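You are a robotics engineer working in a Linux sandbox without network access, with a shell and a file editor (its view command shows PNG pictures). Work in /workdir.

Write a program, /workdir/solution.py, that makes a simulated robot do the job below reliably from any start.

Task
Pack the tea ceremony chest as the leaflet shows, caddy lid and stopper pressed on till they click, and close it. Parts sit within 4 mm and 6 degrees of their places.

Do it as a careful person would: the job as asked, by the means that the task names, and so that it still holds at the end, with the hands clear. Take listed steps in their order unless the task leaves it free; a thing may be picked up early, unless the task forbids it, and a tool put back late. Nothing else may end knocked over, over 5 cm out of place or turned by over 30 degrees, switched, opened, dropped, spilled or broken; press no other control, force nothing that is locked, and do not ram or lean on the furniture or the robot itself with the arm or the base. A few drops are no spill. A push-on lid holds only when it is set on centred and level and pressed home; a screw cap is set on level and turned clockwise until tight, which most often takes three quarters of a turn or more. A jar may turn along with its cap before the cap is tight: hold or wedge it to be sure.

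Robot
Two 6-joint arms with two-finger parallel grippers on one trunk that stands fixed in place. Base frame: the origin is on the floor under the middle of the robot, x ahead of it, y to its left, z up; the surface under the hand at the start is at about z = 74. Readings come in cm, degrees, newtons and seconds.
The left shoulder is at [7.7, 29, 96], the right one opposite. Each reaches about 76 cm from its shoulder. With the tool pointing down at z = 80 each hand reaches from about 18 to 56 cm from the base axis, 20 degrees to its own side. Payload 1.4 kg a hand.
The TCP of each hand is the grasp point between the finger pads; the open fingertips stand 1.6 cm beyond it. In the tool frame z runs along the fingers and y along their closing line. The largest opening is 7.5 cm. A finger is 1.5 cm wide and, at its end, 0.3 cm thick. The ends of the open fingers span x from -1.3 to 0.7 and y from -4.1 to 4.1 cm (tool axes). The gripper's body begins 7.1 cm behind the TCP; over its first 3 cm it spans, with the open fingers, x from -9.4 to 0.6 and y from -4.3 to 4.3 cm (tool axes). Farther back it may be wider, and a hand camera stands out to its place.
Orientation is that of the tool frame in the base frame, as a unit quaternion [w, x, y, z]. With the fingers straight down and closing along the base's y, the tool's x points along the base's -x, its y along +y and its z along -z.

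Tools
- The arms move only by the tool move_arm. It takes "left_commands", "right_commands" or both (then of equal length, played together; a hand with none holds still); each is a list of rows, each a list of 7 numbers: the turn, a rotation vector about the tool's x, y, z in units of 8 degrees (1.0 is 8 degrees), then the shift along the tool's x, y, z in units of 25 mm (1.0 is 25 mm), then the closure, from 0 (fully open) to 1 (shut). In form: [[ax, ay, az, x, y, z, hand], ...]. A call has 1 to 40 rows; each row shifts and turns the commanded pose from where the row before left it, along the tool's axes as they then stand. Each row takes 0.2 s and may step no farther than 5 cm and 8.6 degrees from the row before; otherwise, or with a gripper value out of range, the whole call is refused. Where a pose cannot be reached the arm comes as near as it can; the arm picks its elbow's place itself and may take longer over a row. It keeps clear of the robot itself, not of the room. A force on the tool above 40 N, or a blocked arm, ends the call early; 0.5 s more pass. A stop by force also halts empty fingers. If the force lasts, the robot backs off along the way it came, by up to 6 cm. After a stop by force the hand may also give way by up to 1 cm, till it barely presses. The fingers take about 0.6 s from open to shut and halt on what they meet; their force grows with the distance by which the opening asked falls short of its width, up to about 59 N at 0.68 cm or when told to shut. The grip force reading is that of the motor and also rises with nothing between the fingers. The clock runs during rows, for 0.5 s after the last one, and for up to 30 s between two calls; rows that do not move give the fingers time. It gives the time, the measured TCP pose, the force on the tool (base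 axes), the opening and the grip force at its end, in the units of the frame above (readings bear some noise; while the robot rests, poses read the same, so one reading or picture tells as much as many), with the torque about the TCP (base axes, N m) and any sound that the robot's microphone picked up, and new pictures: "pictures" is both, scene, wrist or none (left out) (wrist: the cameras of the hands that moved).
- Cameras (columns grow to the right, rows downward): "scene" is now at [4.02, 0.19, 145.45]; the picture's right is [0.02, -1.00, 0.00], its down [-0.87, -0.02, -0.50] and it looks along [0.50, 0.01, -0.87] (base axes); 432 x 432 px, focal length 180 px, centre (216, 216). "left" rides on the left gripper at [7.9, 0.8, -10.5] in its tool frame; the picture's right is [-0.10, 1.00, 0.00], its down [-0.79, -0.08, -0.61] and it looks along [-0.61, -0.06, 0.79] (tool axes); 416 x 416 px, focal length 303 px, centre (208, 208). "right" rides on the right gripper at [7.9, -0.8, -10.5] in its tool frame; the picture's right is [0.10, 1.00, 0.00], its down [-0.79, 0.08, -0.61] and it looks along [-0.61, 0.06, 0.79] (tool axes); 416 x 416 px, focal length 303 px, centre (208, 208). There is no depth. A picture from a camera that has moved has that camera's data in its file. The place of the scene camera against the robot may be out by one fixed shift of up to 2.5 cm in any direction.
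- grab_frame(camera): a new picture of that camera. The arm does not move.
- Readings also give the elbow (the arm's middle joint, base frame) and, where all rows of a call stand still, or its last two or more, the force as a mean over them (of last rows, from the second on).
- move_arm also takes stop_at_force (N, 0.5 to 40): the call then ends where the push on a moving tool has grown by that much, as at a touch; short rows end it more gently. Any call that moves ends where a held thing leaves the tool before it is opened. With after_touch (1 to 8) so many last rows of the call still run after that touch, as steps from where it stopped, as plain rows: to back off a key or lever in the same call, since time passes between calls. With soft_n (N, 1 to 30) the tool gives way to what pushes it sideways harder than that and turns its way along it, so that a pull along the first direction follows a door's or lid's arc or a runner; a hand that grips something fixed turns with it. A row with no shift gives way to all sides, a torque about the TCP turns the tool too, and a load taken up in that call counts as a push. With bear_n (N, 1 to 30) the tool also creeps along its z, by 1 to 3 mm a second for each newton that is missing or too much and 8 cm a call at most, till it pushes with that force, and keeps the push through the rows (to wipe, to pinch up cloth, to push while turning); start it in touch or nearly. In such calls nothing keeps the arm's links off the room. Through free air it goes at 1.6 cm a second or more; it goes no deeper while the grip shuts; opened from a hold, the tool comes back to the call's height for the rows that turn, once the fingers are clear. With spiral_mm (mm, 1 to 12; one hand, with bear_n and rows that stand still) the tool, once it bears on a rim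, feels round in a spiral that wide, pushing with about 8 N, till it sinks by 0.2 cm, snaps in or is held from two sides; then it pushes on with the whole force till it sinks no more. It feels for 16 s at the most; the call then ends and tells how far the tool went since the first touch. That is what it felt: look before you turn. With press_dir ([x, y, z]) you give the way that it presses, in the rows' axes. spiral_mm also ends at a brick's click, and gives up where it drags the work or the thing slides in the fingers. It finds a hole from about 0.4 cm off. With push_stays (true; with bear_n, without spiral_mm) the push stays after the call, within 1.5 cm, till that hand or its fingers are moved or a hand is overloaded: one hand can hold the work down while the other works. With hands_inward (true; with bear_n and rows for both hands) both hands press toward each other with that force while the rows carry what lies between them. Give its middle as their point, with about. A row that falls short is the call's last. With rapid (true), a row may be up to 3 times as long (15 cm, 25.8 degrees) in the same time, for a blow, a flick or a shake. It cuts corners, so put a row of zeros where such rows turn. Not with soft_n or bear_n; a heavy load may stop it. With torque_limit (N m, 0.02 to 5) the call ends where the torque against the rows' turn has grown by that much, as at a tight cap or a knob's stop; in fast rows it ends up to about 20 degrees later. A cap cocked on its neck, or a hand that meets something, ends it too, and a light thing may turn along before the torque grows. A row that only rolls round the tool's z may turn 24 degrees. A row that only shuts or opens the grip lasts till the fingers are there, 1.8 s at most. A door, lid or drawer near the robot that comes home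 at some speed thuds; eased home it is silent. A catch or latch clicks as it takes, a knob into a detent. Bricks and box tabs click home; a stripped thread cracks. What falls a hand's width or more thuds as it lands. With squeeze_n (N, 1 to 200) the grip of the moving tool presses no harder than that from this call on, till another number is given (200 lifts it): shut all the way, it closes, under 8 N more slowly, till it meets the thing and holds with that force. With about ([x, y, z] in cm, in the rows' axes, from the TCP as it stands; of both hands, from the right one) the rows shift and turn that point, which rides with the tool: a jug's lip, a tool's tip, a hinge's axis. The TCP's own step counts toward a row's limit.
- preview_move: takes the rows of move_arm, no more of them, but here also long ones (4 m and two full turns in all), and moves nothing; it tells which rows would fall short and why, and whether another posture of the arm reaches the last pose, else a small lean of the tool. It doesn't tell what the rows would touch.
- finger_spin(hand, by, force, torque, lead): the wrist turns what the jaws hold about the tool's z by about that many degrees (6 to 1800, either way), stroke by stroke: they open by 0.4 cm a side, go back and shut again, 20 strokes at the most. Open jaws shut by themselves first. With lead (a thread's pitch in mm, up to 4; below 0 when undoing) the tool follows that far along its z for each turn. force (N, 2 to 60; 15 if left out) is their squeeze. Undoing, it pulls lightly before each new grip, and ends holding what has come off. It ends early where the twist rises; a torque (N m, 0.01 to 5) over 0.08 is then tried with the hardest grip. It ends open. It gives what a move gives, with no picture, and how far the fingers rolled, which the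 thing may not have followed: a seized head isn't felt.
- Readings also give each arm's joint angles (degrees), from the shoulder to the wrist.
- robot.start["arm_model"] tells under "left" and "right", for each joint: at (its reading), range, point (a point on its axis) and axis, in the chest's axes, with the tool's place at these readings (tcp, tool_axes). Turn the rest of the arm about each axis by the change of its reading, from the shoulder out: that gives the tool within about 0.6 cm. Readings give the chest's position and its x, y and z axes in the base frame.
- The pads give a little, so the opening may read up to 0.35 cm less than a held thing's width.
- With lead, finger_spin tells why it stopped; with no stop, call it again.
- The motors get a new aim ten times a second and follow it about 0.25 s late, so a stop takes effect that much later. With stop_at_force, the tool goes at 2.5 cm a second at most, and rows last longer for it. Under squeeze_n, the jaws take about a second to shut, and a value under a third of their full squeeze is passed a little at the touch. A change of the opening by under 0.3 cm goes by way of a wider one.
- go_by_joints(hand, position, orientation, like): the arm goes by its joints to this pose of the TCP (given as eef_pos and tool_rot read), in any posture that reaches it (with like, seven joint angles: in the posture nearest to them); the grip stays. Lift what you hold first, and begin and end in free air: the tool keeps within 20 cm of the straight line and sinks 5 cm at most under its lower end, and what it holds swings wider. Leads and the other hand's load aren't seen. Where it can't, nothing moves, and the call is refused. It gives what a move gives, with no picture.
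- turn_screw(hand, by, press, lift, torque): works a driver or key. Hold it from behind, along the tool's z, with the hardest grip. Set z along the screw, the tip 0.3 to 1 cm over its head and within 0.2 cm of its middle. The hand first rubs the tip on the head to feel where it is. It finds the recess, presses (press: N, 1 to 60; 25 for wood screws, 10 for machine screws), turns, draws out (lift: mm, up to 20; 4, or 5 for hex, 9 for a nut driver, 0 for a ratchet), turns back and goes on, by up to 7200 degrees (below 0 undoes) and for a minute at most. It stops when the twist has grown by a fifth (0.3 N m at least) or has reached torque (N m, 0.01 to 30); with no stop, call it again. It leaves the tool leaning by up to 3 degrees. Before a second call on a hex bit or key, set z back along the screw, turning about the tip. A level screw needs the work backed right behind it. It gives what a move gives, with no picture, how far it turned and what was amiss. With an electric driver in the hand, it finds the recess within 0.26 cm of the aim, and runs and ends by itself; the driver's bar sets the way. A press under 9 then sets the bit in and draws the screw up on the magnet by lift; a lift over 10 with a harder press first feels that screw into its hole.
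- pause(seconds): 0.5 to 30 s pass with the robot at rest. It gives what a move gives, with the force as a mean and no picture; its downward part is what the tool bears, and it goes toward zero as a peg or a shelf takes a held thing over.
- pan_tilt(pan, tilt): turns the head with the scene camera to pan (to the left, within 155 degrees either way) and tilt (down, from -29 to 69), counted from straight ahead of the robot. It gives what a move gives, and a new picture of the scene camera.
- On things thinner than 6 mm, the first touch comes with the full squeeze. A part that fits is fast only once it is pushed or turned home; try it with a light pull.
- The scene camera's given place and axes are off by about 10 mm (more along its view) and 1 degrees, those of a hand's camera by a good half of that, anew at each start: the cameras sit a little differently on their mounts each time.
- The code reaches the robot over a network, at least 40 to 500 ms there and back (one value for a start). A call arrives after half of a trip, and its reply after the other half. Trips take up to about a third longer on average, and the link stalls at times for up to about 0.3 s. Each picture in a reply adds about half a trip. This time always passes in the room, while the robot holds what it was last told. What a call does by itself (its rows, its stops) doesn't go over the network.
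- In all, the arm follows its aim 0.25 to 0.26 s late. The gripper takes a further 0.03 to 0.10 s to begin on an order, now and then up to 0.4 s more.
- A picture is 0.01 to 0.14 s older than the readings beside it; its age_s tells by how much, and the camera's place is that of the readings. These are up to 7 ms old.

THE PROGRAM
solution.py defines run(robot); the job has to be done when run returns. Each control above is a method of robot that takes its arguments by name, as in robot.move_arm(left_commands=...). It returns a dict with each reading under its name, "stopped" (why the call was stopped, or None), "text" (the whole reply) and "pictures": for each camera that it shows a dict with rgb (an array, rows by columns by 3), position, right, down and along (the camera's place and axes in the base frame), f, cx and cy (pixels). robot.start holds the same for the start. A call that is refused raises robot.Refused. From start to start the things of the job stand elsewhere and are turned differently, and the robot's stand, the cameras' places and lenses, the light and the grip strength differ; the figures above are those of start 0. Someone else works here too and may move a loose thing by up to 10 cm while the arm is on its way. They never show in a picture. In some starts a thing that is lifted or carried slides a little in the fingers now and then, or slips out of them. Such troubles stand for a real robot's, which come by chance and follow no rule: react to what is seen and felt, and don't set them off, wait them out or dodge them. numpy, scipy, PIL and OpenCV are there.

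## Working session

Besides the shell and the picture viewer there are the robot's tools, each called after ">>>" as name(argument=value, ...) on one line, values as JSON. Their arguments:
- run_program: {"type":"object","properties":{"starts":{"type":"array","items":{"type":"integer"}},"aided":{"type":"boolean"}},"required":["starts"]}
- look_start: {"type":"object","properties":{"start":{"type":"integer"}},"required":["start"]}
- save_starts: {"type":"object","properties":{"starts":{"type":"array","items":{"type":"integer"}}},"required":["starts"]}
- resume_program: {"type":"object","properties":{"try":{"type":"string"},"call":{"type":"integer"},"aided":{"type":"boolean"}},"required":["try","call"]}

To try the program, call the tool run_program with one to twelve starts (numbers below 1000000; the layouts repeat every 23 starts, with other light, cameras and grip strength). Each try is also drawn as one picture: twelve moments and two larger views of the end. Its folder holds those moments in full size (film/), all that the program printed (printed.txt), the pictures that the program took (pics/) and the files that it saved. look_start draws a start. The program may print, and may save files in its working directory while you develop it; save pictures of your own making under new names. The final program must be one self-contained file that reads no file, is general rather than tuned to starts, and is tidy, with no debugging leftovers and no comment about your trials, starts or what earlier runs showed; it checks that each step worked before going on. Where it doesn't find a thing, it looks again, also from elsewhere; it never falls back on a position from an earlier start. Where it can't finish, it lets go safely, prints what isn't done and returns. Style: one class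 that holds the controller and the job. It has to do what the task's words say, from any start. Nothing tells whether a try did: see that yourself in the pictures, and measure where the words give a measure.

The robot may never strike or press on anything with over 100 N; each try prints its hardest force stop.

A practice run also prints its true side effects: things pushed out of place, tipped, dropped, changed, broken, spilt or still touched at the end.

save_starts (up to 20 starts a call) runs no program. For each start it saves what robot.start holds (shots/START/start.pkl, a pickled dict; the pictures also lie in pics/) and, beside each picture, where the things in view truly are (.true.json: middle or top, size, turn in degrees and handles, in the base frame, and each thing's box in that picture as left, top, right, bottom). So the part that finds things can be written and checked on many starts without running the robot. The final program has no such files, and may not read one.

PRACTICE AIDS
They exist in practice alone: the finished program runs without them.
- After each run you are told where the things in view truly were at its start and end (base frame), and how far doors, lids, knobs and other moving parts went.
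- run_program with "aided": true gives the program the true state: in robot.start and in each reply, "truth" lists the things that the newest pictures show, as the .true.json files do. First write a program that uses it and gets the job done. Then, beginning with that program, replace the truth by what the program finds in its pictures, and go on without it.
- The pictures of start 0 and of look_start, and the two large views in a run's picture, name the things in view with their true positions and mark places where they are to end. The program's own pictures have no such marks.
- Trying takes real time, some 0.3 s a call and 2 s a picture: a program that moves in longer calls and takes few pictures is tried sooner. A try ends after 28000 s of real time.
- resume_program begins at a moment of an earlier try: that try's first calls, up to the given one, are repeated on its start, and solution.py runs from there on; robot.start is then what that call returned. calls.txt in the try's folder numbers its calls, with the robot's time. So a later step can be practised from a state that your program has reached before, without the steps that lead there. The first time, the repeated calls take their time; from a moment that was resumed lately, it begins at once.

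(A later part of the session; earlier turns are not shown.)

```bash
cd /workdir && grep -v cand runs/017_start0/notes.txt | grep -v '^ ' | cut -c1-190 | head -90; grep -h ODD runs/017*/notes.txt | cut -c1-330
```

```text
3 5s    ODD {"left joints allow a turn about the tool's z of": [120.0, -120.0], "right joints allow a turn about the tool's z of": [120.0, -120.0]}
4 8s    ODD {"left joints allow a turn about the tool's z of": [120.0, -120.0], "right joints allow a turn about the tool's z of": [120.0, -120.0]}
5 11s    ODD {"left joints allow a turn about the tool's z of": [120.0, -120.0], "right joints allow a turn about the tool's z of": [120.0, -120.0]}
6 14s    ODD {"left joints allow a turn about the tool's z of": [120.0, -120.0], "right joints allow a turn about the tool's z of": [120.0, -120.0]}
7 17s    ODD {"left joints allow a turn about the tool's z of": [120.0, -120.0], "right joints allow a turn about the tool's z of": [120.0, -120.0]}
8 21s    ODD {"left joints allow a turn about the tool's z of": [40.0, -60.0], "right joints allow a turn about the tool's z of": [120.0, -120.0]}
9 24s    ODD {"left joints allow a turn about the tool's z of": [30.0, -30.0], "right joints allow a turn about the tool's z of": [120.0, -120.0]}
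10 27s    ODD {"left joints allow a turn about the tool's z of": [20.0, -220.0], "right joints allow a turn about the tool's z of": [120.0, -120.0]}
11 33s    ODD {"left joints allow a turn about the tool's z of": [210.0, -30.0], "right joints allow a turn about the tool's z of": [50.0, -40.0]}
12 37s    ODD {"left joints allow a turn about the tool's z of": [120.0, -120.0], "right joints allow a turn about the tool's z of": [30.0, -30.0]}
13 40s    ODD {"left joints allow a turn about the tool's z of": [120.0, -120.0], "right joints allow a turn about the tool's z of": [220.0, -20.0]}
14 46s    ODD {"left joints allow a turn about the tool's z of": [120.0, -120.0], "right joints allow a turn about the tool's z of": [30.0, -210.0]}
15 50s    ODD {"left joints allow a turn about the tool's z of": [120.0, -120.0], "right joints allow a turn about the tool's z of": [120.0, -120.0]}
16 52s == chest <lambda>
16 52s == lid clear_away
16 52s  pick lid left h2.2 p10 last at [36.45  1.89 74.98] t0 TRUE [35.0, 2.0, 76.3] 0
17 88s    ODD {"left joints allow a turn about the tool's z of": [70.0, -170.0]}
18 88s     see lid True l88/310 
19 90s    ODD {"left joints allow a turn about the tool's z of": [70.0, -170.0]}
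20 90s     see lid True l83/311 
21 92s    ODD {"left joints allow a turn about the tool's z of": [70.0, -170.0]}
22 93s    ODD {"left joints allow a turn about the tool's z of": [70.0, -170.0]}
23 95s    ODD {"left joints allow a turn about the tool's z of": [70.0, -170.0]}
24 96s    ODD {"left joints allow a turn about the tool's z of": [70.0, -170.0]}
25 97s    ODD {"left joints allow a turn about the tool's z of": [70.0, -170.0]}
25 97s     settle 4 [-0.03 -0.04 -0.07]
26 99s    ODD {"left joints allow a turn about the tool's z of": [70.0, -170.0]}
26 99s   picked lid True w 1.56
27 101s    ODD {"left joints allow a turn about the tool's z of": [70.0, -170.0]}
28 101s     see lid True l83/243 
29 110s    ODD {"left joints allow a turn about the tool's z of": [120.0, -120.0]}
30 110s     see lid True l69/244 
31 112s    ODD {"left joints allow a turn about the tool's z of": [120.0, -120.0]}
32 112s     see lid True l73/244 
33 114s    ODD {"left joints allow a turn about the tool's z of": [120.0, -120.0]}
33 114s   @lowered tool [-0.11 -0.05 -0.13] F [-2.2, -2.3, 1.0] 
34 114s    ODD {"left joints allow a turn about the tool's z of": [120.0, -120.0]}
35 116s    ODD {"left joints allow a turn about the tool's z of": [120.0, -120.0]}
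36 118s    ODD {"left joints allow a turn about the tool's z of": [120.0, -120.0]}
36 118s == case clear_away
36 118s == fan clear_away
36 118s == tier clear_away
36 118s == cap clear_away
36 118s == linen clear_away
36 118s == caddy clear_away
36 118s == whisk clear_away
36 118s == pad clear_away
36 118s == stopper clear_away
36 118s == jar clear_away
36 118s == holder clear_away
36 118s == bowl clear_away
36 118s == tube clear_away
36 118s == chest g
36 118s  pick chest left h7.0 p25 last at [54.45  1.72 75.05] t0 TRUE [53.0, 2.0, 79.3] 0
37 124s    ODD {"left joints allow a turn about the tool's z of": [60.0, -180.0]}
38 124s     see chest True l81/646 
39 126s    ODD {"left joints allow a turn about the tool's z of": [60.0, -180.0]}
40 126s     see chest True l75/668 
41 128s    ODD {"left joints allow a turn about the tool's z of": [60.0, -180.0]}
42 129s    ODD {"left joints allow a turn about the tool's z of": [60.0, -180.0]}
43 130s    ODD {"left joints allow a turn about the tool's z of": [60.0, -180.0]}
44 132s    ODD {"left joints allow a turn about the tool's z of": [60.0, -180.0]}
45 133s    ODD {"left joints allow a turn about the tool's z of": [60.0, -180.0]}
45 133s     settle 4 [-0.06 -0.04 -0.06]
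46 135s    ODD {"left joints allow a turn about the tool's z of": [60.0, -180.0]}
46 135s   picked chest True w 0.58
47 140s    ODD {"left joints allow a turn about the tool's z of": [80.0, -160.0]}
48 141s    ODD {"left joints allow a turn about the tool's z of": [80.0, -160.0]}
49 142s    ODD {"left joints allow a turn about the tool's z of": [80.0, -160.0]}
50 144s    ODD {"left joints allow a turn about the tool's z of": [80.0, -160.0]}
51 144s     see chest True l83/657 
51 144s == tube pack
51 144s  pick tube right h3.7 p-10 last at [ 37.28 -36.81  74.45] t16 TRUE [36.3, -37.4, 76.9] 16
52 148s    ODD {"right joints allow a turn about the tool's z of": [60.0, -180.0]}
53 148s     see tube True r67/162 
54 150s    ODD {"right joints allow a turn about the tool's z of": [60.0, -180.0]}
55 150s     see tube True r69/195 
56 151s    ODD {"right joints allow a turn about the tool's z of": [60.0, -180.0]}
56 151s     settle 0 [ 0.03  0.04 -0.04]
57 153s    ODD {"right joints allow a turn about the tool's z of": [60.0, -180.0]}
57 153s   picked tube True w 3.89
58 155s    ODD {"right joints allow a turn about the tool's z of": [60.0, -180.0]}
59 155s     see tube True r69/159 
60 160s    ODD {"left joints allow a turn about the tool's z of": [120.0, -120.0]}
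61 169s    ODD {"right joints allow a turn about the tool's z of": [180.0, -60.0]}
62 174s    ODD {"right joints allow a turn about the tool's z of": [220.0, -10.0]}
63 179s    ODD {"left joints allow a turn about the tool's z of": [60.0, -180.0]}
65 179s     see chest True l84/654 r86/750 
65 179s     see tube True l70/10 r64/162 bel [-0.11  0.11  9.21] t2.6 TRUE [-0.2   0.2   8.88] t2
66 182s    ODD {"right joints allow a turn about the tool's z of": [220.0, -20.0]}
3 5s    ODD {"left joints allow a turn about the tool's z of": [120.0, -120.0], "right joints allow a turn about the tool's z of": [120.0, -120.0]}
4 8s    ODD {"left joints allow a turn about the tool's z of": [120.0, -120.0], "right joints allow a turn about the tool's z of": [120.0, -120.0]}
5 11s    ODD {"left joints allow a turn about the tool's z of": [120.0, -120.0], "right joints allow a turn about the tool's z of": [120.0, -120.0]}
6 14s    ODD {"left joints allow a turn about the tool's z of": [120.0, -120.0], "right joints allow a turn about the tool's z of": [120.0, -120.0]}
7 17s    ODD {"left joints allow a turn about the tool's z of": [120.0, -120.0], "right joints allow a turn about the tool's z of": [120.0, -120.0]}
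8 21s    ODD {"left joints allow a turn about the tool's z of": [40.0, -60.0], "right joints allow a turn about the tool's z of": [120.0, -120.0]}
9 24s    ODD {"left joints allow a turn about the tool's z of": [30.0, -30.0], "right joints allow a turn about the tool's z of": [120.0, -120.0]}
10 27s    ODD {"left joints allow a turn about the tool's z of": [20.0, -220.0], "right joints allow a turn about the tool's z of": [120.0, -120.0]}
11 33s    ODD {"left joints allow a turn about the tool's z of": [210.0, -30.0], "right joints allow a turn about the tool's z of": [50.0, -40.0]}
12 37s    ODD {"left joints allow a turn about the tool's z of": [120.0, -120.0], "right joints allow a turn about the tool's z of": [30.0, -30.0]}
13 40s    ODD {"left joints allow a turn about the tool's z of": [120.0, -120.0], "right joints allow a turn about the tool's z of": [220.0, -20.0]}
14 46s    ODD {"left joints allow a turn about the tool's z of": [120.0, -120.0], "right joints allow a turn about the tool's z of": [30.0, -210.0]}
15 50s    ODD {"left joints allow a turn about the tool's z of": [120.0, -120.0], "right joints allow a turn about the tool's z of": [120.0, -120.0]}
17 88s    ODD {"left joints allow a turn about the tool's z of": [70.0, -170.0]}
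19 90s    ODD {"left joints allow a turn about the tool's z of": [70.0, -170.0]}
21 92s    ODD {"left joints allow a turn about the tool's z of": [70.0, -170.0]}
22 93s    ODD {"left joints allow a turn about the tool's z of": [70.0, -170.0]}
23 95s    ODD {"left joints allow a turn about the tool's z of": [70.0, -170.0]}
24 96s    ODD {"left joints allow a turn about the tool's z of": [70.0, -170.0]}
25 97s    ODD {"left joints allow a turn about the tool's z of": [70.0, -170.0]}
26 99s    ODD {"left joints allow a turn about the tool's z of": [70.0, -170.0]}
27 101s    ODD {"left joints allow a turn about the tool's z of": [70.0, -170.0]}
29 110s    ODD {"left joints allow a turn about the tool's z of": [120.0, -120.0]}
31 112s    ODD {"left joints allow a turn about the tool's z of": [120.0, -120.0]}
33 114s    ODD {"left joints allow a turn about the tool's z of": [120.0, -120.0]}
34 114s    ODD {"left joints allow a turn about the tool's z of": [120.0, -120.0]}
35 116s    ODD {"left joints allow a turn about the tool's z of": [120.0, -120.0]}
36 118s    ODD {"left joints allow a turn about the tool's z of": [120.0, -120.0]}
37 124s    ODD {"left joints allow a turn about the tool's z of": [60.0, -180.0]}
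39 126s    ODD {"left joints allow a turn about the tool's z of": [60.0, -180.0]}
41 128s    ODD {"left joints allow a turn about the tool's z of": [60.0, -180.0]}
42 129s    ODD {"left joints allow a turn about the tool's z of": [60.0, -180.0]}
43 130s    ODD {"left joints allow a turn about the tool's z of": [60.0, -180.0]}
44 132s    ODD {"left joints allow a turn about the tool's z of": [60.0, -180.0]}
45 133s    ODD {"left joints allow a turn about the tool's z of": [60.0, -180.0]}
46 135s    ODD {"left joints allow a turn about the tool's z of": [60.0, -180.0]}
47 140s    ODD {"left joints allow a turn about the tool's z of": [80.0, -160.0]}
48 141s    ODD {"left joints allow a turn about the tool's z of": [80.0, -160.0]}
49 142s    ODD {"left joints allow a turn about the tool's z of": [80.0, -160.0]}
50 144s    ODD {"left joints allow a turn about the tool's z of": [80.0, -160.0]}
52 148s    ODD {"right joints allow a turn about the tool's z of": [60.0, -180.0]}
54 150s    ODD {"right joints allow a turn about the tool's z of": [60.0, -180.0]}
56 151s    ODD {"right joints allow a turn about the tool's z of": [60.0, -180.0]}
57 153s    ODD {"right joints allow a turn about the tool's z of": [60.0, -180.0]}
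58 155s    ODD {"right joints allow a turn about the tool's z of": [60.0, -180.0]}
60 160s    ODD {"left joints allow a turn about the tool's z of": [120.0, -120.0]}
61 169s    ODD {"right joints allow a turn about the tool's z of": [180.0, -60.0]}
62 174s    ODD {"right joints allow a turn about the tool's z of": [220.0, -10.0]}
63 179s    ODD {"left joints allow a turn about the tool's z of": [60.0, -180.0]}
66 182s    ODD {"right joints allow a turn about the tool's z of": [220.0, -20.0]}
69 184s    ODD {"right joints allow a turn about the tool's z of": [220.0, -10.0]}
70 185s    ODD {"right joints allow a turn about the tool's z of": [220.0, -20.0]}
71 186s    ODD {"right joints allow a turn about the tool's z of": [220.0, -20.0]}
74 188s    ODD {"right joints allow a turn about the tool's z of": [220.0, -20.0]}
77 190s    ODD {"right joints allow a turn about the tool's z of": [220.0, -20.0]}
78 192s    ODD {"right joints allow a turn about the tool's z of": [220.0, -20.0]}
79 192s    ODD {"right joints allow a turn about the tool's z of": [220.0, -20.0]}
80 194s    ODD {"right joints allow a turn about the tool's z of": [220.0, -20.0]}
81 196s    ODD {"right joints allow a turn about the tool's z of": [220.0, -20.0]}
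84 203s    ODD {"right joints allow a turn about the tool's z of": [120.0, -120.0]}
86 205s    ODD {"right joints allow a turn about the tool's z of": [120.0, -120.0]}
88 206s    ODD {"right joints allow a turn about the tool's z of": [120.0, -120.0]}
89 208s    ODD {"right joints allow a turn about the tool's z of": [120.0, -120.0]}
90 209s    ODD {"right joints allow a turn about the tool's z of": [120.0, -120.0]}
91 211s    ODD {"right joints allow a turn about the tool's z of": [120.0, -120.0]}
92 213s    ODD {"right joints allow a turn about the tool's z of": [120.0, -120.0]}
94 218s    ODD {"left joints allow a turn about the tool's z of": [120.0, -120.0]}
95 223s    ODD {"right joints allow a turn about the tool's z of": [120.0, -120.0]}
96 227s    ODD {"left joints allow a turn about the tool's z of": [100.0, -40.0]}
99 230s    ODD {"right joints allow a turn about the tool's z of": [120.0, -120.0]}
102 232s    ODD {"right joints allow a turn about the tool's z of": [120.0, -120.0]}
103 233s    ODD {"right joints allow a turn about the tool's z of": [120.0, -120.0]}
104 235s    ODD {"right joints allow a turn about the tool's z of": [120.0, -120.0]}
105 236s    ODD {"right joints allow a turn about the tool's z of": [120.0, -120.0]}
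106 237s    ODD {"right joints allow a turn about the tool's z of": [120.0, -120.0]}
107 238s    ODD {"right joints allow a turn about the tool's z of": [120.0, -120.0]}
108 240s    ODD {"right joints allow a turn about the tool's z of": [120.0, -120.0]}
109 241s    ODD {"right joints allow a turn about the tool's z of": [120.0, -120.0]}
112 243s    ODD {"right joints allow a turn about the tool's z of": [120.0, -120.0]}
113 244s    ODD {"right joints allow a turn about the tool's z of": [120.0, -120.0]}
114 246s    ODD {"right joints allow a turn about the tool's z of": [120.0, -120.0]}
115 247s    ODD {"right joints allow a turn about the tool's z of": [120.0, -120.0]}
116 248s    ODD {"right joints allow a turn about the tool's z of": [120.0, -120.0]}
117 250s    ODD {"right joints allow a turn about the tool's z of": [120.0, -120.0]}
118 251s    ODD {"right joints allow a turn about the tool's z of": [120.0, -120.0]}
119 252s    ODD {"right joints allow a turn about the tool's z of": [120.0, -120.0]}
122 254s    ODD {"right joints allow a turn about the tool's z of": [120.0, -120.0]}
123 255s    ODD {"right joints allow a turn about the tool's z of": [120.0, -120.0]}
124 257s    ODD {"right joints allow a turn about the tool's z of": [120.0, -120.0]}
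125 258s    ODD {"right joints allow a turn about the tool's z of": [120.0, -120.0]}
126 259s    ODD {"right joints allow a turn about the tool's z of": [120.0, -120.0]}
127 261s    ODD {"right joints allow a turn about the tool's z of": [120.0, -120.0]}
< truncated lines 184-743 >
...of": [170.0, -60.0]}
48 139s    ODD {"right joints allow a turn about the tool's z of": [170.0, -60.0]}
49 141s    ODD {"right joints allow a turn about the tool's z of": [170.0, -60.0]}
50 142s    ODD {"right joints allow a turn about the tool's z of": [170.0, -60.0]}
51 143s    ODD {"right joints allow a turn about the tool's z of": [170.0, -60.0]}
52 145s    ODD {"right joints allow a turn about the tool's z of": [170.0, -60.0]}
53 150s    ODD {"right joints allow a turn about the tool's z of": [160.0, -80.0]}
54 151s    ODD {"right joints allow a turn about the tool's z of": [160.0, -70.0]}
55 152s    ODD {"right joints allow a turn about the tool's z of": [160.0, -70.0]}
56 154s    ODD {"right joints allow a turn about the tool's z of": [160.0, -70.0]}
58 160s    ODD {"right joints allow a turn about the tool's z of": [120.0, -120.0]}
60 162s    ODD {"right joints allow a turn about the tool's z of": [120.0, -120.0]}
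62 163s    ODD {"right joints allow a turn about the tool's z of": [120.0, -120.0]}
63 164s    ODD {"right joints allow a turn about the tool's z of": [120.0, -120.0]}
64 166s    ODD {"right joints allow a turn about the tool's z of": [120.0, -120.0]}
65 168s    ODD {"right joints allow a turn about the tool's z of": [120.0, -120.0]}
67 177s    ODD {"right joints allow a turn about the tool's z of": [220.0, -10.0]}
68 179s    ODD {"right joints allow a turn about the tool's z of": [220.0, -10.0]}
69 184s    ODD {'left hand out of reach, approached as far as the arm can': 'row 19 (row 19: the arm would meet the other arm; short by 1.6 cm and 3.0 degrees)', "left joints allow a turn about the tool's z of": [50.0, 0.0]}
72 185s    ODD {'right hand out of reach, approached as far as the arm can': 'row 1 (row 1: the arm would meet the other arm; short by 0.9 cm and 1.0 degrees)', "right joints allow a turn about the tool's z of": [0.0, -10.0]}
75 186s    ODD {'right hand out of reach, approached as far as the arm can': 'row 1 (row 1: the arm would meet the other arm; short by 3.6 cm and 1.0 degrees)', "right joints allow a turn about the tool's z of": [0.0, -10.0]}
76 187s    ODD {'right hand out of reach, approached as far as the arm can': 'row 1 (row 1: the arm would meet the other arm; short by 3.7 cm and 1.0 degrees)', "right joints allow a turn about the tool's z of": [0.0, -10.0]}
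77 188s    ODD {'right hand out of reach, approached as far as the arm can': 'row 1 (row 1: the arm would meet the other arm; short by 3.4 cm and 1.0 degrees)', "right joints allow a turn about the tool's z of": [0.0, -10.0]}
78 188s    ODD {'right hand out of reach, approached as far as the arm can': 'row 1 (row 1: the arm would meet the other arm; short by 3.5 cm and 1.0 degrees)', "right joints allow a turn about the tool's z of": [0.0, -10.0]}
79 189s    ODD {'right hand out of reach, approached as far as the arm can': 'row 1 (row 1: the arm would meet the other arm; short by 3.6 cm and 1.0 degrees)', "right joints allow a turn about the tool's z of": [0.0, -10.0]}
80 190s    ODD {'right hand out of reach, approached as far as the arm can': 'row 1 (row 1: the arm would meet the other arm; short by 3.5 cm and 1.0 degrees)', "right joints allow a turn about the tool's z of": [0.0, -10.0]}
81 191s    ODD {'right hand out of reach, approached as far as the arm can': 'row 1 (row 1: the arm would meet the other arm; short by 3.6 cm and 1.0 degrees)', "right joints allow a turn about the tool's z of": [0.0, -10.0]}
82 192s    ODD {'right hand out of reach, approached as far as the arm can': 'row 1 (row 1: the arm would meet the other arm; short by 3.6 cm and 1.0 degrees)', "right joints allow a turn about the tool's z of": [0.0, -10.0]}
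85 193s    ODD {'right hand out of reach, approached as far as the arm can': 'row 1 (row 1: the arm would meet the other arm; short by 3.5 cm and 1.0 degrees)', "right joints allow a turn about the tool's z of": [0.0, -10.0]}
86 194s    ODD {'right hand out of reach, approached as far as the arm can': 'row 1 (row 1: the arm would meet the other arm; short by 3.5 cm and 1.0 degrees)', "right joints allow a turn about the tool's z of": [0.0, -10.0]}
87 194s    ODD {'right hand out of reach, approached as far as the arm can': 'row 1 (row 1: the arm would meet the other arm; short by 3.4 cm and 1.0 degrees)', "right joints allow a turn about the tool's z of": [0.0, -10.0]}
88 195s    ODD {'right hand out of reach, approached as far as the arm can': 'row 1 (row 1: the arm would meet the other arm; short by 3.5 cm and 1.0 degrees)', "right joints allow a turn about the tool's z of": [0.0, -10.0]}
89 196s    ODD {'right hand out of reach, approached as far as the arm can': 'row 1 (row 1: the arm would meet the other arm; short by 3.5 cm and 1.0 degrees)', "right joints allow a turn about the tool's z of": [0.0, -10.0]}
90 197s    ODD {'right hand out of reach, approached as far as the arm can': 'row 1 (row 1: the arm would meet the other arm; short by 3.5 cm and 1.0 degrees)', "right joints allow a turn about the tool's z of": [0.0, -10.0]}
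91 198s    ODD {'right hand out of reach, approached as far as the arm can': 'row 1 (row 1: the arm would meet the other arm; short by 3.6 cm and 1.0 degrees)', "right joints allow a turn about the tool's z of": [0.0, -10.0]}
92 198s    ODD {'right hand out of reach, approached as far as the arm can': 'row 1 (row 1: the arm would meet the other arm; short by 3.5 cm and 1.0 degrees)', "right joints allow a turn about the tool's z of": [0.0, -10.0]}
95 200s    ODD {'right hand out of reach, approached as far as the arm can': 'row 1 (row 1: the arm would meet the other arm; short by 3.5 cm and 1.0 degrees)', "right joints allow a turn about the tool's z of": [0.0, -10.0]}
96 200s    ODD {'right hand out of reach, approached as far as the arm can': 'row 1 (row 1: the arm would meet the other arm; short by 3.5 cm and 1.0 degrees)', "right joints allow a turn about the tool's z of": [0.0, -10.0]}
97 201s    ODD {'right hand out of reach, approached as far as the arm can': 'row 1 (row 1: the arm would meet the other arm; short by 3.6 cm and 1.0 degrees)', "right joints allow a turn about the tool's z of": [0.0, -10.0]}
98 202s    ODD {'right hand out of reach, approached as far as the arm can': 'row 1 (row 1: the arm would meet the other arm; short by 3.6 cm and 1.0 degrees)', "right joints allow a turn about the tool's z of": [0.0, -10.0]}
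99 203s    ODD {'right hand out of reach, approached as far as the arm can': 'row 1 (row 1: the arm would meet the other arm; short by 3.5 cm and 1.0 degrees)', "right joints allow a turn about the tool's z of": [0.0, -10.0]}
100 204s    ODD {'right hand out of reach, approached as far as the arm can': 'row 1 (row 1: the arm would meet the other arm; short by 3.5 cm and 1.0 degrees)', "right joints allow a turn about the tool's z of": [0.0, -10.0]}
101 204s    ODD {'right hand out of reach, approached as far as the arm can': 'row 1 (row 1: the arm would meet the other arm; short by 3.5 cm and 1.0 degrees)', "right joints allow a turn about the tool's z of": [0.0, -10.0]}
102 205s    ODD {'right hand out of reach, approached as far as the arm can': 'row 1 (row 1: the arm would meet the other arm; short by 3.6 cm and 1.0 degrees)', "right joints allow a turn about the tool's z of": [0.0, -10.0]}
105 206s    ODD {'right hand out of reach, approached as far as the arm can': 'row 1 (row 1: the arm would meet the other arm; short by 1.3 cm and 1.0 degrees)', "right joints allow a turn about the tool's z of": [0.0, -10.0]}
106 207s    ODD {'right hand out of reach, approached as far as the arm can': 'row 1 (row 1: the arm would meet the other arm; short by 1.3 cm and 1.0 degrees)', "right joints allow a turn about the tool's z of": [0.0, -10.0]}
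107 208s    ODD {'right hand out of reach, approached as far as the arm can': 'row 1 (row 1: the arm would meet the other arm; short by 3.4 cm and 0.0 degrees)', "right joints allow a turn about the tool's z of": [0.0, -10.0]}
108 209s    ODD {"right joints allow a turn about the tool's z of": [0.0, -10.0]}
109 210s    ODD {"right joints allow a turn about the tool's z of": [0.0, -10.0], 'heard': 'thud'}
110 212s    ODD {"right joints allow a turn about the tool's z of": [90.0, -10.0]}
114 215s    ODD {"right joints allow a turn about the tool's z of": [220.0, -20.0]}
116 218s    ODD {"right joints allow a turn about the tool's z of": [220.0, -10.0]}
118 220s    ODD {"right joints allow a turn about the tool's z of": [220.0, -20.0]}
120 237s    ODD {"right joints allow a turn about the tool's z of": [0.0, -10.0]}
122 244s    ODD {"right joints allow a turn about the tool's z of": [220.0, -10.0]}
124 250s    ODD {"right joints allow a turn about the tool's z of": [120.0, -120.0]}
126 261s    ODD {"right joints allow a turn about the tool's z of": [30.0, -200.0]}
128 267s    ODD {"right joints allow a turn about the tool's z of": [80.0, -160.0]}
130 274s    ODD {"right joints allow a turn about the tool's z of": [30.0, -200.0]}
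132 283s    ODD {"right joints allow a turn about the tool's z of": [30.0, -200.0]}
134 288s    ODD {"right joints allow a turn about the tool's z of": [60.0, -180.0]}
136 292s    ODD {"right joints allow a turn about the tool's z of": [110.0, -130.0]}
139 302s    ODD {"right joints allow a turn about the tool's z of": [120.0, -120.0]}
140 305s    ODD {"left joints allow a turn about the tool's z of": [110.0, -130.0]}
142 307s    ODD {"left joints allow a turn about the tool's z of": [110.0, -130.0]}
144 309s    ODD {"left joints allow a turn about the tool's z of": [110.0, -130.0]}
145 310s    ODD {"left joints allow a turn about the tool's z of": [110.0, -130.0]}
146 311s    ODD {"left joints allow a turn about the tool's z of": [110.0, -130.0]}
147 312s    ODD {"left joints allow a turn about the tool's z of": [110.0, -130.0]}
148 314s    ODD {"left joints allow a turn about the tool's z of": [110.0, -130.0]}
149 316s    ODD {"left joints allow a turn about the tool's z of": [110.0, -130.0]}
151 318s    ODD {"left joints allow a turn about the tool's z of": [100.0, -130.0]}
152 322s    ODD {"right joints allow a turn about the tool's z of": [110.0, -130.0]}
155 324s    ODD {'left hand out of reach, approached as far as the arm can': 'row 5 (row 5: the arm would meet the other arm; short by 0.8 cm and 0.0 degrees)', "left joints allow a turn about the tool's z of": [0.0, -130.0]}
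158 325s    ODD {'left hand out of reach, approached as far as the arm can': 'row 1 (row 1: the arm would meet the other arm; short by 2.7 cm and 1.0 degrees)', "left joints allow a turn about the tool's z of": [0.0, -130.0]}
159 326s    ODD {'left hand out of reach, approached as far as the arm can': 'row 1 (row 1: the arm would meet the other arm; short by 2.8 cm and 1.0 degrees)', "left joints allow a turn about the tool's z of": [0.0, -130.0]}
160 327s    ODD {'left hand out of reach, approached as far as the arm can': 'row 1 (row 1: the arm would meet the other arm; short by 2.7 cm and 1.0 degrees)', "left joints allow a turn about the tool's z of": [0.0, -130.0]}
161 327s    ODD {'left hand out of reach, approached as far as the arm can': 'row 1 (row 1: the arm would meet the other arm; short by 2.7 cm and 1.0 degrees)', "left joints allow a turn about the tool's z of": [0.0, -130.0]}
162 328s    ODD {'left hand out of reach, approached as far as the arm can': 'row 1 (row 1: the arm would meet the other arm; short by 2.9 cm and 1.0 degrees)', "left joints allow a turn about the tool's z of": [0.0, -130.0]}
163 329s    ODD {'left hand out of reach, approached as far as the arm can': 'row 1 (row 1: the arm would meet the other arm; short by 2.7 cm and 1.0 degrees)', "left joints allow a turn about the tool's z of": [0.0, -130.0]}
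164 330s    ODD {'left hand out of reach, approached as far as the arm can': 'row 1 (row 1: the arm would meet the other arm; short by 2.6 cm and 1.0 degrees)', "left joints allow a turn about the tool's z of": [0.0, -130.0]}
165 331s    ODD {'left hand out of reach, approached as far as the arm can': 'row 1 (row 1: the arm would meet the other arm; short by 2.7 cm and 1.0 degrees)', "left joints allow a turn about the tool's z of": [0.0, -130.0]}
168 332s    ODD {'left hand out of reach, approached as far as the arm can': 'row 1 (row 1: the arm would meet the other arm; short by 2.6 cm and 1.0 degrees)', "left joints allow a turn about the tool's z of": [0.0, -130.0]}
169 333s    ODD {'left hand out of reach, approached as far as the arm can': 'row 1 (row 1: the arm would meet the other arm; short by 2.7 cm and 1.0 degrees)', "left joints allow a turn about the tool's z of": [0.0, -130.0]}
170 333s    ODD {'left hand out of reach, approached as far as the arm can': 'row 1 (row 1: the arm would meet the other arm; short by 2.7 cm and 1.0 degrees)', "left joints allow a turn about the tool's z of": [0.0, -130.0]}
171 334s    ODD {'left hand out of reach, approached as far as the arm can': 'row 1 (row 1: the arm would meet the other arm; short by 2.7 cm and 1.0 degrees)', "left joints allow a turn about the tool's z of": [0.0, -130.0]}
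172 335s    ODD {'left hand out of reach, approached as far as the arm can': 'row 1 (row 1: the arm would meet the other arm; short by 2.6 cm and 1.0 degrees)', "left joints allow a turn about the tool's z of": [0.0, -130.0]}
173 336s    ODD {'left hand out of reach, approached as far as the arm can': 'row 1 (row 1: the arm would meet the other arm; short by 2.6 cm and 1.0 degrees)', "left joints allow a turn about the tool's z of": [0.0, -130.0]}
174 337s    ODD {'left hand out of reach, approached as far as the arm can': 'row 1 (row 1: the arm would meet the other arm; short by 2.7 cm and 1.0 degrees)', "left joints allow a turn about the tool's z of": [0.0, -130.0]}
175 338s    ODD {'left hand out of reach, approached as far as the arm can': 'row 1 (row 1: the arm would meet the other arm; short by 2.7 cm and 1.0 degrees)', "left joints allow a turn about the tool's z of": [0.0, -130.0]}
178 339s    ODD {'left hand out of reach, approached as far as the arm can': 'row 1 (row 1: the arm would meet the other arm; short by 1.6 cm and 1.0 degrees)', "left joints allow a turn about the tool's z of": [0.0, -130.0]}
179 340s    ODD {'left hand out of reach, approached as far as the arm can': 'row 1 (row 1: the arm would meet the other arm; short by 1.6 cm and 1.0 degrees)', "left joints allow a turn about the tool's z of": [0.0, -130.0]}
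180 340s    ODD {'left hand out of reach, approached as far as the arm can': 'row 1 (row 1: the arm would meet the other arm; short by 4.2 cm and 1.0 degrees)', "left joints allow a turn about the tool's z of": [0.0, -130.0]}
181 341s    ODD {"left joints allow a turn about the tool's z of": [0.0, -130.0]}
182 342s    ODD {"left joints allow a turn about the tool's z of": [0.0, -130.0]}
183 344s    ODD {"left joints allow a turn about the tool's z of": [40.0, -130.0]}
```

```bash
cd /workdir && ls && wc -l src/*.py && cat src/z_dev.py && cat tools/build.sh && cat tmp/x.py
```

```text
__pycache__
old
pics
runs
shots
solution.py
src
start0
tmp
tools
   327 src/a_geom.py
    50 src/b_parts.py
    37 src/c_colour.py
   187 src/c_vision.py
   210 src/c_where.py
    98 src/d_paths.py
   167 src/d_plans.py
    26 src/e_class.py
    99 src/f_belief.py
   206 src/f_seeing.py
   144 src/g_motion.py
    79 src/h_plan.py
   182 src/i_handle.py
    97 src/y_job.py
    70 src/z_dev.py
  1979 total


import pickle as _pk, time as _time, traceback as _tb
np.set_printoptions(precision=2, suppress=True, linewidth=170)
_SH={'tea chest':'chest','matcha bowl':'bowl','purple pad':'pad','red caddy':'caddy','black tube':'tube','bamboo whisk':'whisk','blue sweets jar':'jar','pink holder':'holder','linen roll':'linen','upper tier':'tier','scoop case':'case','folded hand fan':'fan','chest lid':'lid','caddy lid':'cap','straw stopper':'stopper','green work board':'board'}
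_D = Record(notes=[], truth={}, log=[], clock=0, fits=[], snaps={}, P=None, last={})
def _say(*a): _D.notes.append('%d %.0fs ' % (len(_D.log) - 1, _D.clock) + ' '.join(map(str, a)))
class _Rec:
    def __init__(s, robot):
        s._r = robot; s.start = robot.start; s.Refused = robot.Refused; _D.log.append(('start', {}, robot.start))
    def __getattr__(s, n):
        def f(**k):
            try: r = getattr(s._r, n)(**k)
            except Exception as e: _D.log.append((n, k, {'refused': str(e)})); _say('   REFUSED', n, str(e)[:200]); raise
            _D.log.append((n, k, r)); _D.clock = r.get('clock', _D.clock)
            if 'clock' in r and 'left_eef_pos' in r: _D.last = r
            for t in r.get('truth') or []:
                if t['name'] in _SH: _D.truth[_SH[t['name']]] = t
            odd = {a: b for a, b in r.items() if not a.startswith(('left_', 'right_', 'chest', 'head')) and a not in ('text', 'clock', 'pictures', 'truth') and b or 'reach' in a}
            if odd and n == 'move_arm': _say('   ODD', str(odd)[:300])
            return r
        return f
def _wrap(name, after=None, before=None):
    f = getattr(Packer, name)
    def g(s, *a, **k):
        n = len(_D.log)
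        if before: before(s, *a, **k)
        try: r = f(s, *a, **k)
        except RuntimeError as e:
            if not getattr(e, 'said', 0): _say('   ERR', name, e); e.said = 1
            raise
        if after: after(s, r, len(_D.log) - n, *a, **k)
        return r
    setattr(Packer, name, g)
_fit = fit
def fit(*a):
    r = _fit(*a); _D.fits.append('%s%.0f/%d' % (a[4][0].hand[0], 100 * r.match, r.count) if r else '-'); return r
def _rel(s, n):
    if n not in PLACES: return ''
    b, at = PLACES[n][:2]; E = pose(-np.array(at)) @ inverse(placed(s.at('chest'), s.at(b)[:3, 3])) @ s.at(n); m = apply(E, PARTS[n].middle)
    o = 'bel %s t%.1f' % (np.r_[m[:2], E[2, 3]], tilt_of(E) / DEG); T = _D.truth
    if not PARTS[n].round: o += ' y%.1f' % (yaw_of(E) / DEG)
    if n in T and b in T and 'chest' in T:
        d = yawed(-(T['chest']['yaw'] + 90) * DEG)[:3, :3] @ np.r_[np.subtract(T[n]['centre'], T[b]['centre'])[:2], T[n]['foot_top_z'][0] - T[b]['foot_top_z'][0]] - at
        o += ' TRUE %s t%d' % (d, T[n]['tilt']) + ('' if PARTS[n].round else ' y%d' % (T[n]['yaw'] - T['chest']['yaw']))
    return o
def _snap(s): _D.snaps[len(_D.log) - 1] = _pk.dumps({k: v for k, v in vars(s).items() if k != 'robot'})
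def _mark(s, what, hand, tool):
    n = s.held(hand)
    _say('  @' + what, 'tool', s.at(hand)[:3, 3] - tool[:3, 3], 'F', _D.last[hand + '_wrist_force'], _rel(s, n) if n and norm((s.at(n) - s.at('chest'))[:2, 3]) < 10 else '')
Packer.mark = _mark
_wrap('confirm', lambda s, r, c, n, v: (_say('    see', n, r, *_D.fits[:-len(v)] or _D.fits, _rel(s, n) if norm((s.at(n) - s.at('chest'))[:2, 3]) < 10 else ''), _snap(s)), lambda *a: _D.fits.clear())
_wrap('settle', lambda s, r, c, h, g, p=(0, 0, 0), **k: _say('    settle', c, apply(s.at(h), np.array(p)) - apply(g, np.array(p))))
_wrap('pick', lambda s, r, c, n, p: _say('  picked', n, r, 'w %.2f' % s.state.opening[p.hand]),
      lambda s, n, p: _say(' pick', n, p.hand, 'h%.1f p%.0f' % (apply(p.tool, PAD)[2], np.arctan2(-p.tool[2, 0], -p.tool[2, 2]) / DEG), 'last' if p.last else 'stage', 'at', s.at(n)[:3, 3], 't%.0f' % (tilt_of(s.at(n)) / DEG), 'TRUE', *[_D.truth.get(n, {}).get(k) for k in ('centre', 'tilt')]))
_wrap('sits', lambda s, r, c, n: _say(' SITS', n, r, _rel(s, n)))
_wrap('search', lambda s, r, c, n: _say(' searched', n, c, s.at(n)[:3, 3], 'TRUE', _D.truth.get(n, {}).get('centre')))
_wrap('candidates', lambda s, r, c, n, *a: _say('   cand', n, *['%.2f %s t%.0f' % (f.score, f.pose[:3, 3].round(1), tilt_of(f.pose) / DEG) for f in r[:3]]))
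_wrap('watch', lambda s, r, c, h, *a, **k: r or _say('   NOWATCH', h))
_wrap('persist', None, lambda s, n, step, *a: (_say('==', n, step.__name__), _snap(s)))
for _n in ('set_down', 'move', 'draw_near', 'free_hands'): _wrap(_n)
_wrap('rake', None, lambda s, n: _say(' rake', n))
_run = run
def run(robot):
    t = _time.time()
    try: _run(_Rec(robot))
    except Exception: print(_tb.format_exc()[-700:]); _say(_tb.format_exc())
    finally:
        _pk.dump(_D.log, open('log.pkl', 'wb')); _pk.dump(_D.snaps, open('snaps.pkl', 'wb')); open('notes.txt', 'w').write('\n'.join(_D.notes) + '\n')
        print('calls', len(_D.log), 'real %.0f cpu %.0f' % (_time.time() - t, _time.process_time()))
#!/bin/sh
# build.sh [final]
cd /workdir
if [ "$1" = final ]; then cat src/[a-y]_*.py > solution.py; else cat src/[a-y]_*.py $@ src/z_dev.py > solution.py; fi
python -m py_compile solution.py && wc -l solution.py


def _stop(self, name, step, tries=3, _p=Packer.persist):
    if _D.clock > 1100: raise KeyError('time')
    return _p(self, name, step, 4)
Packer.persist = _stop
```

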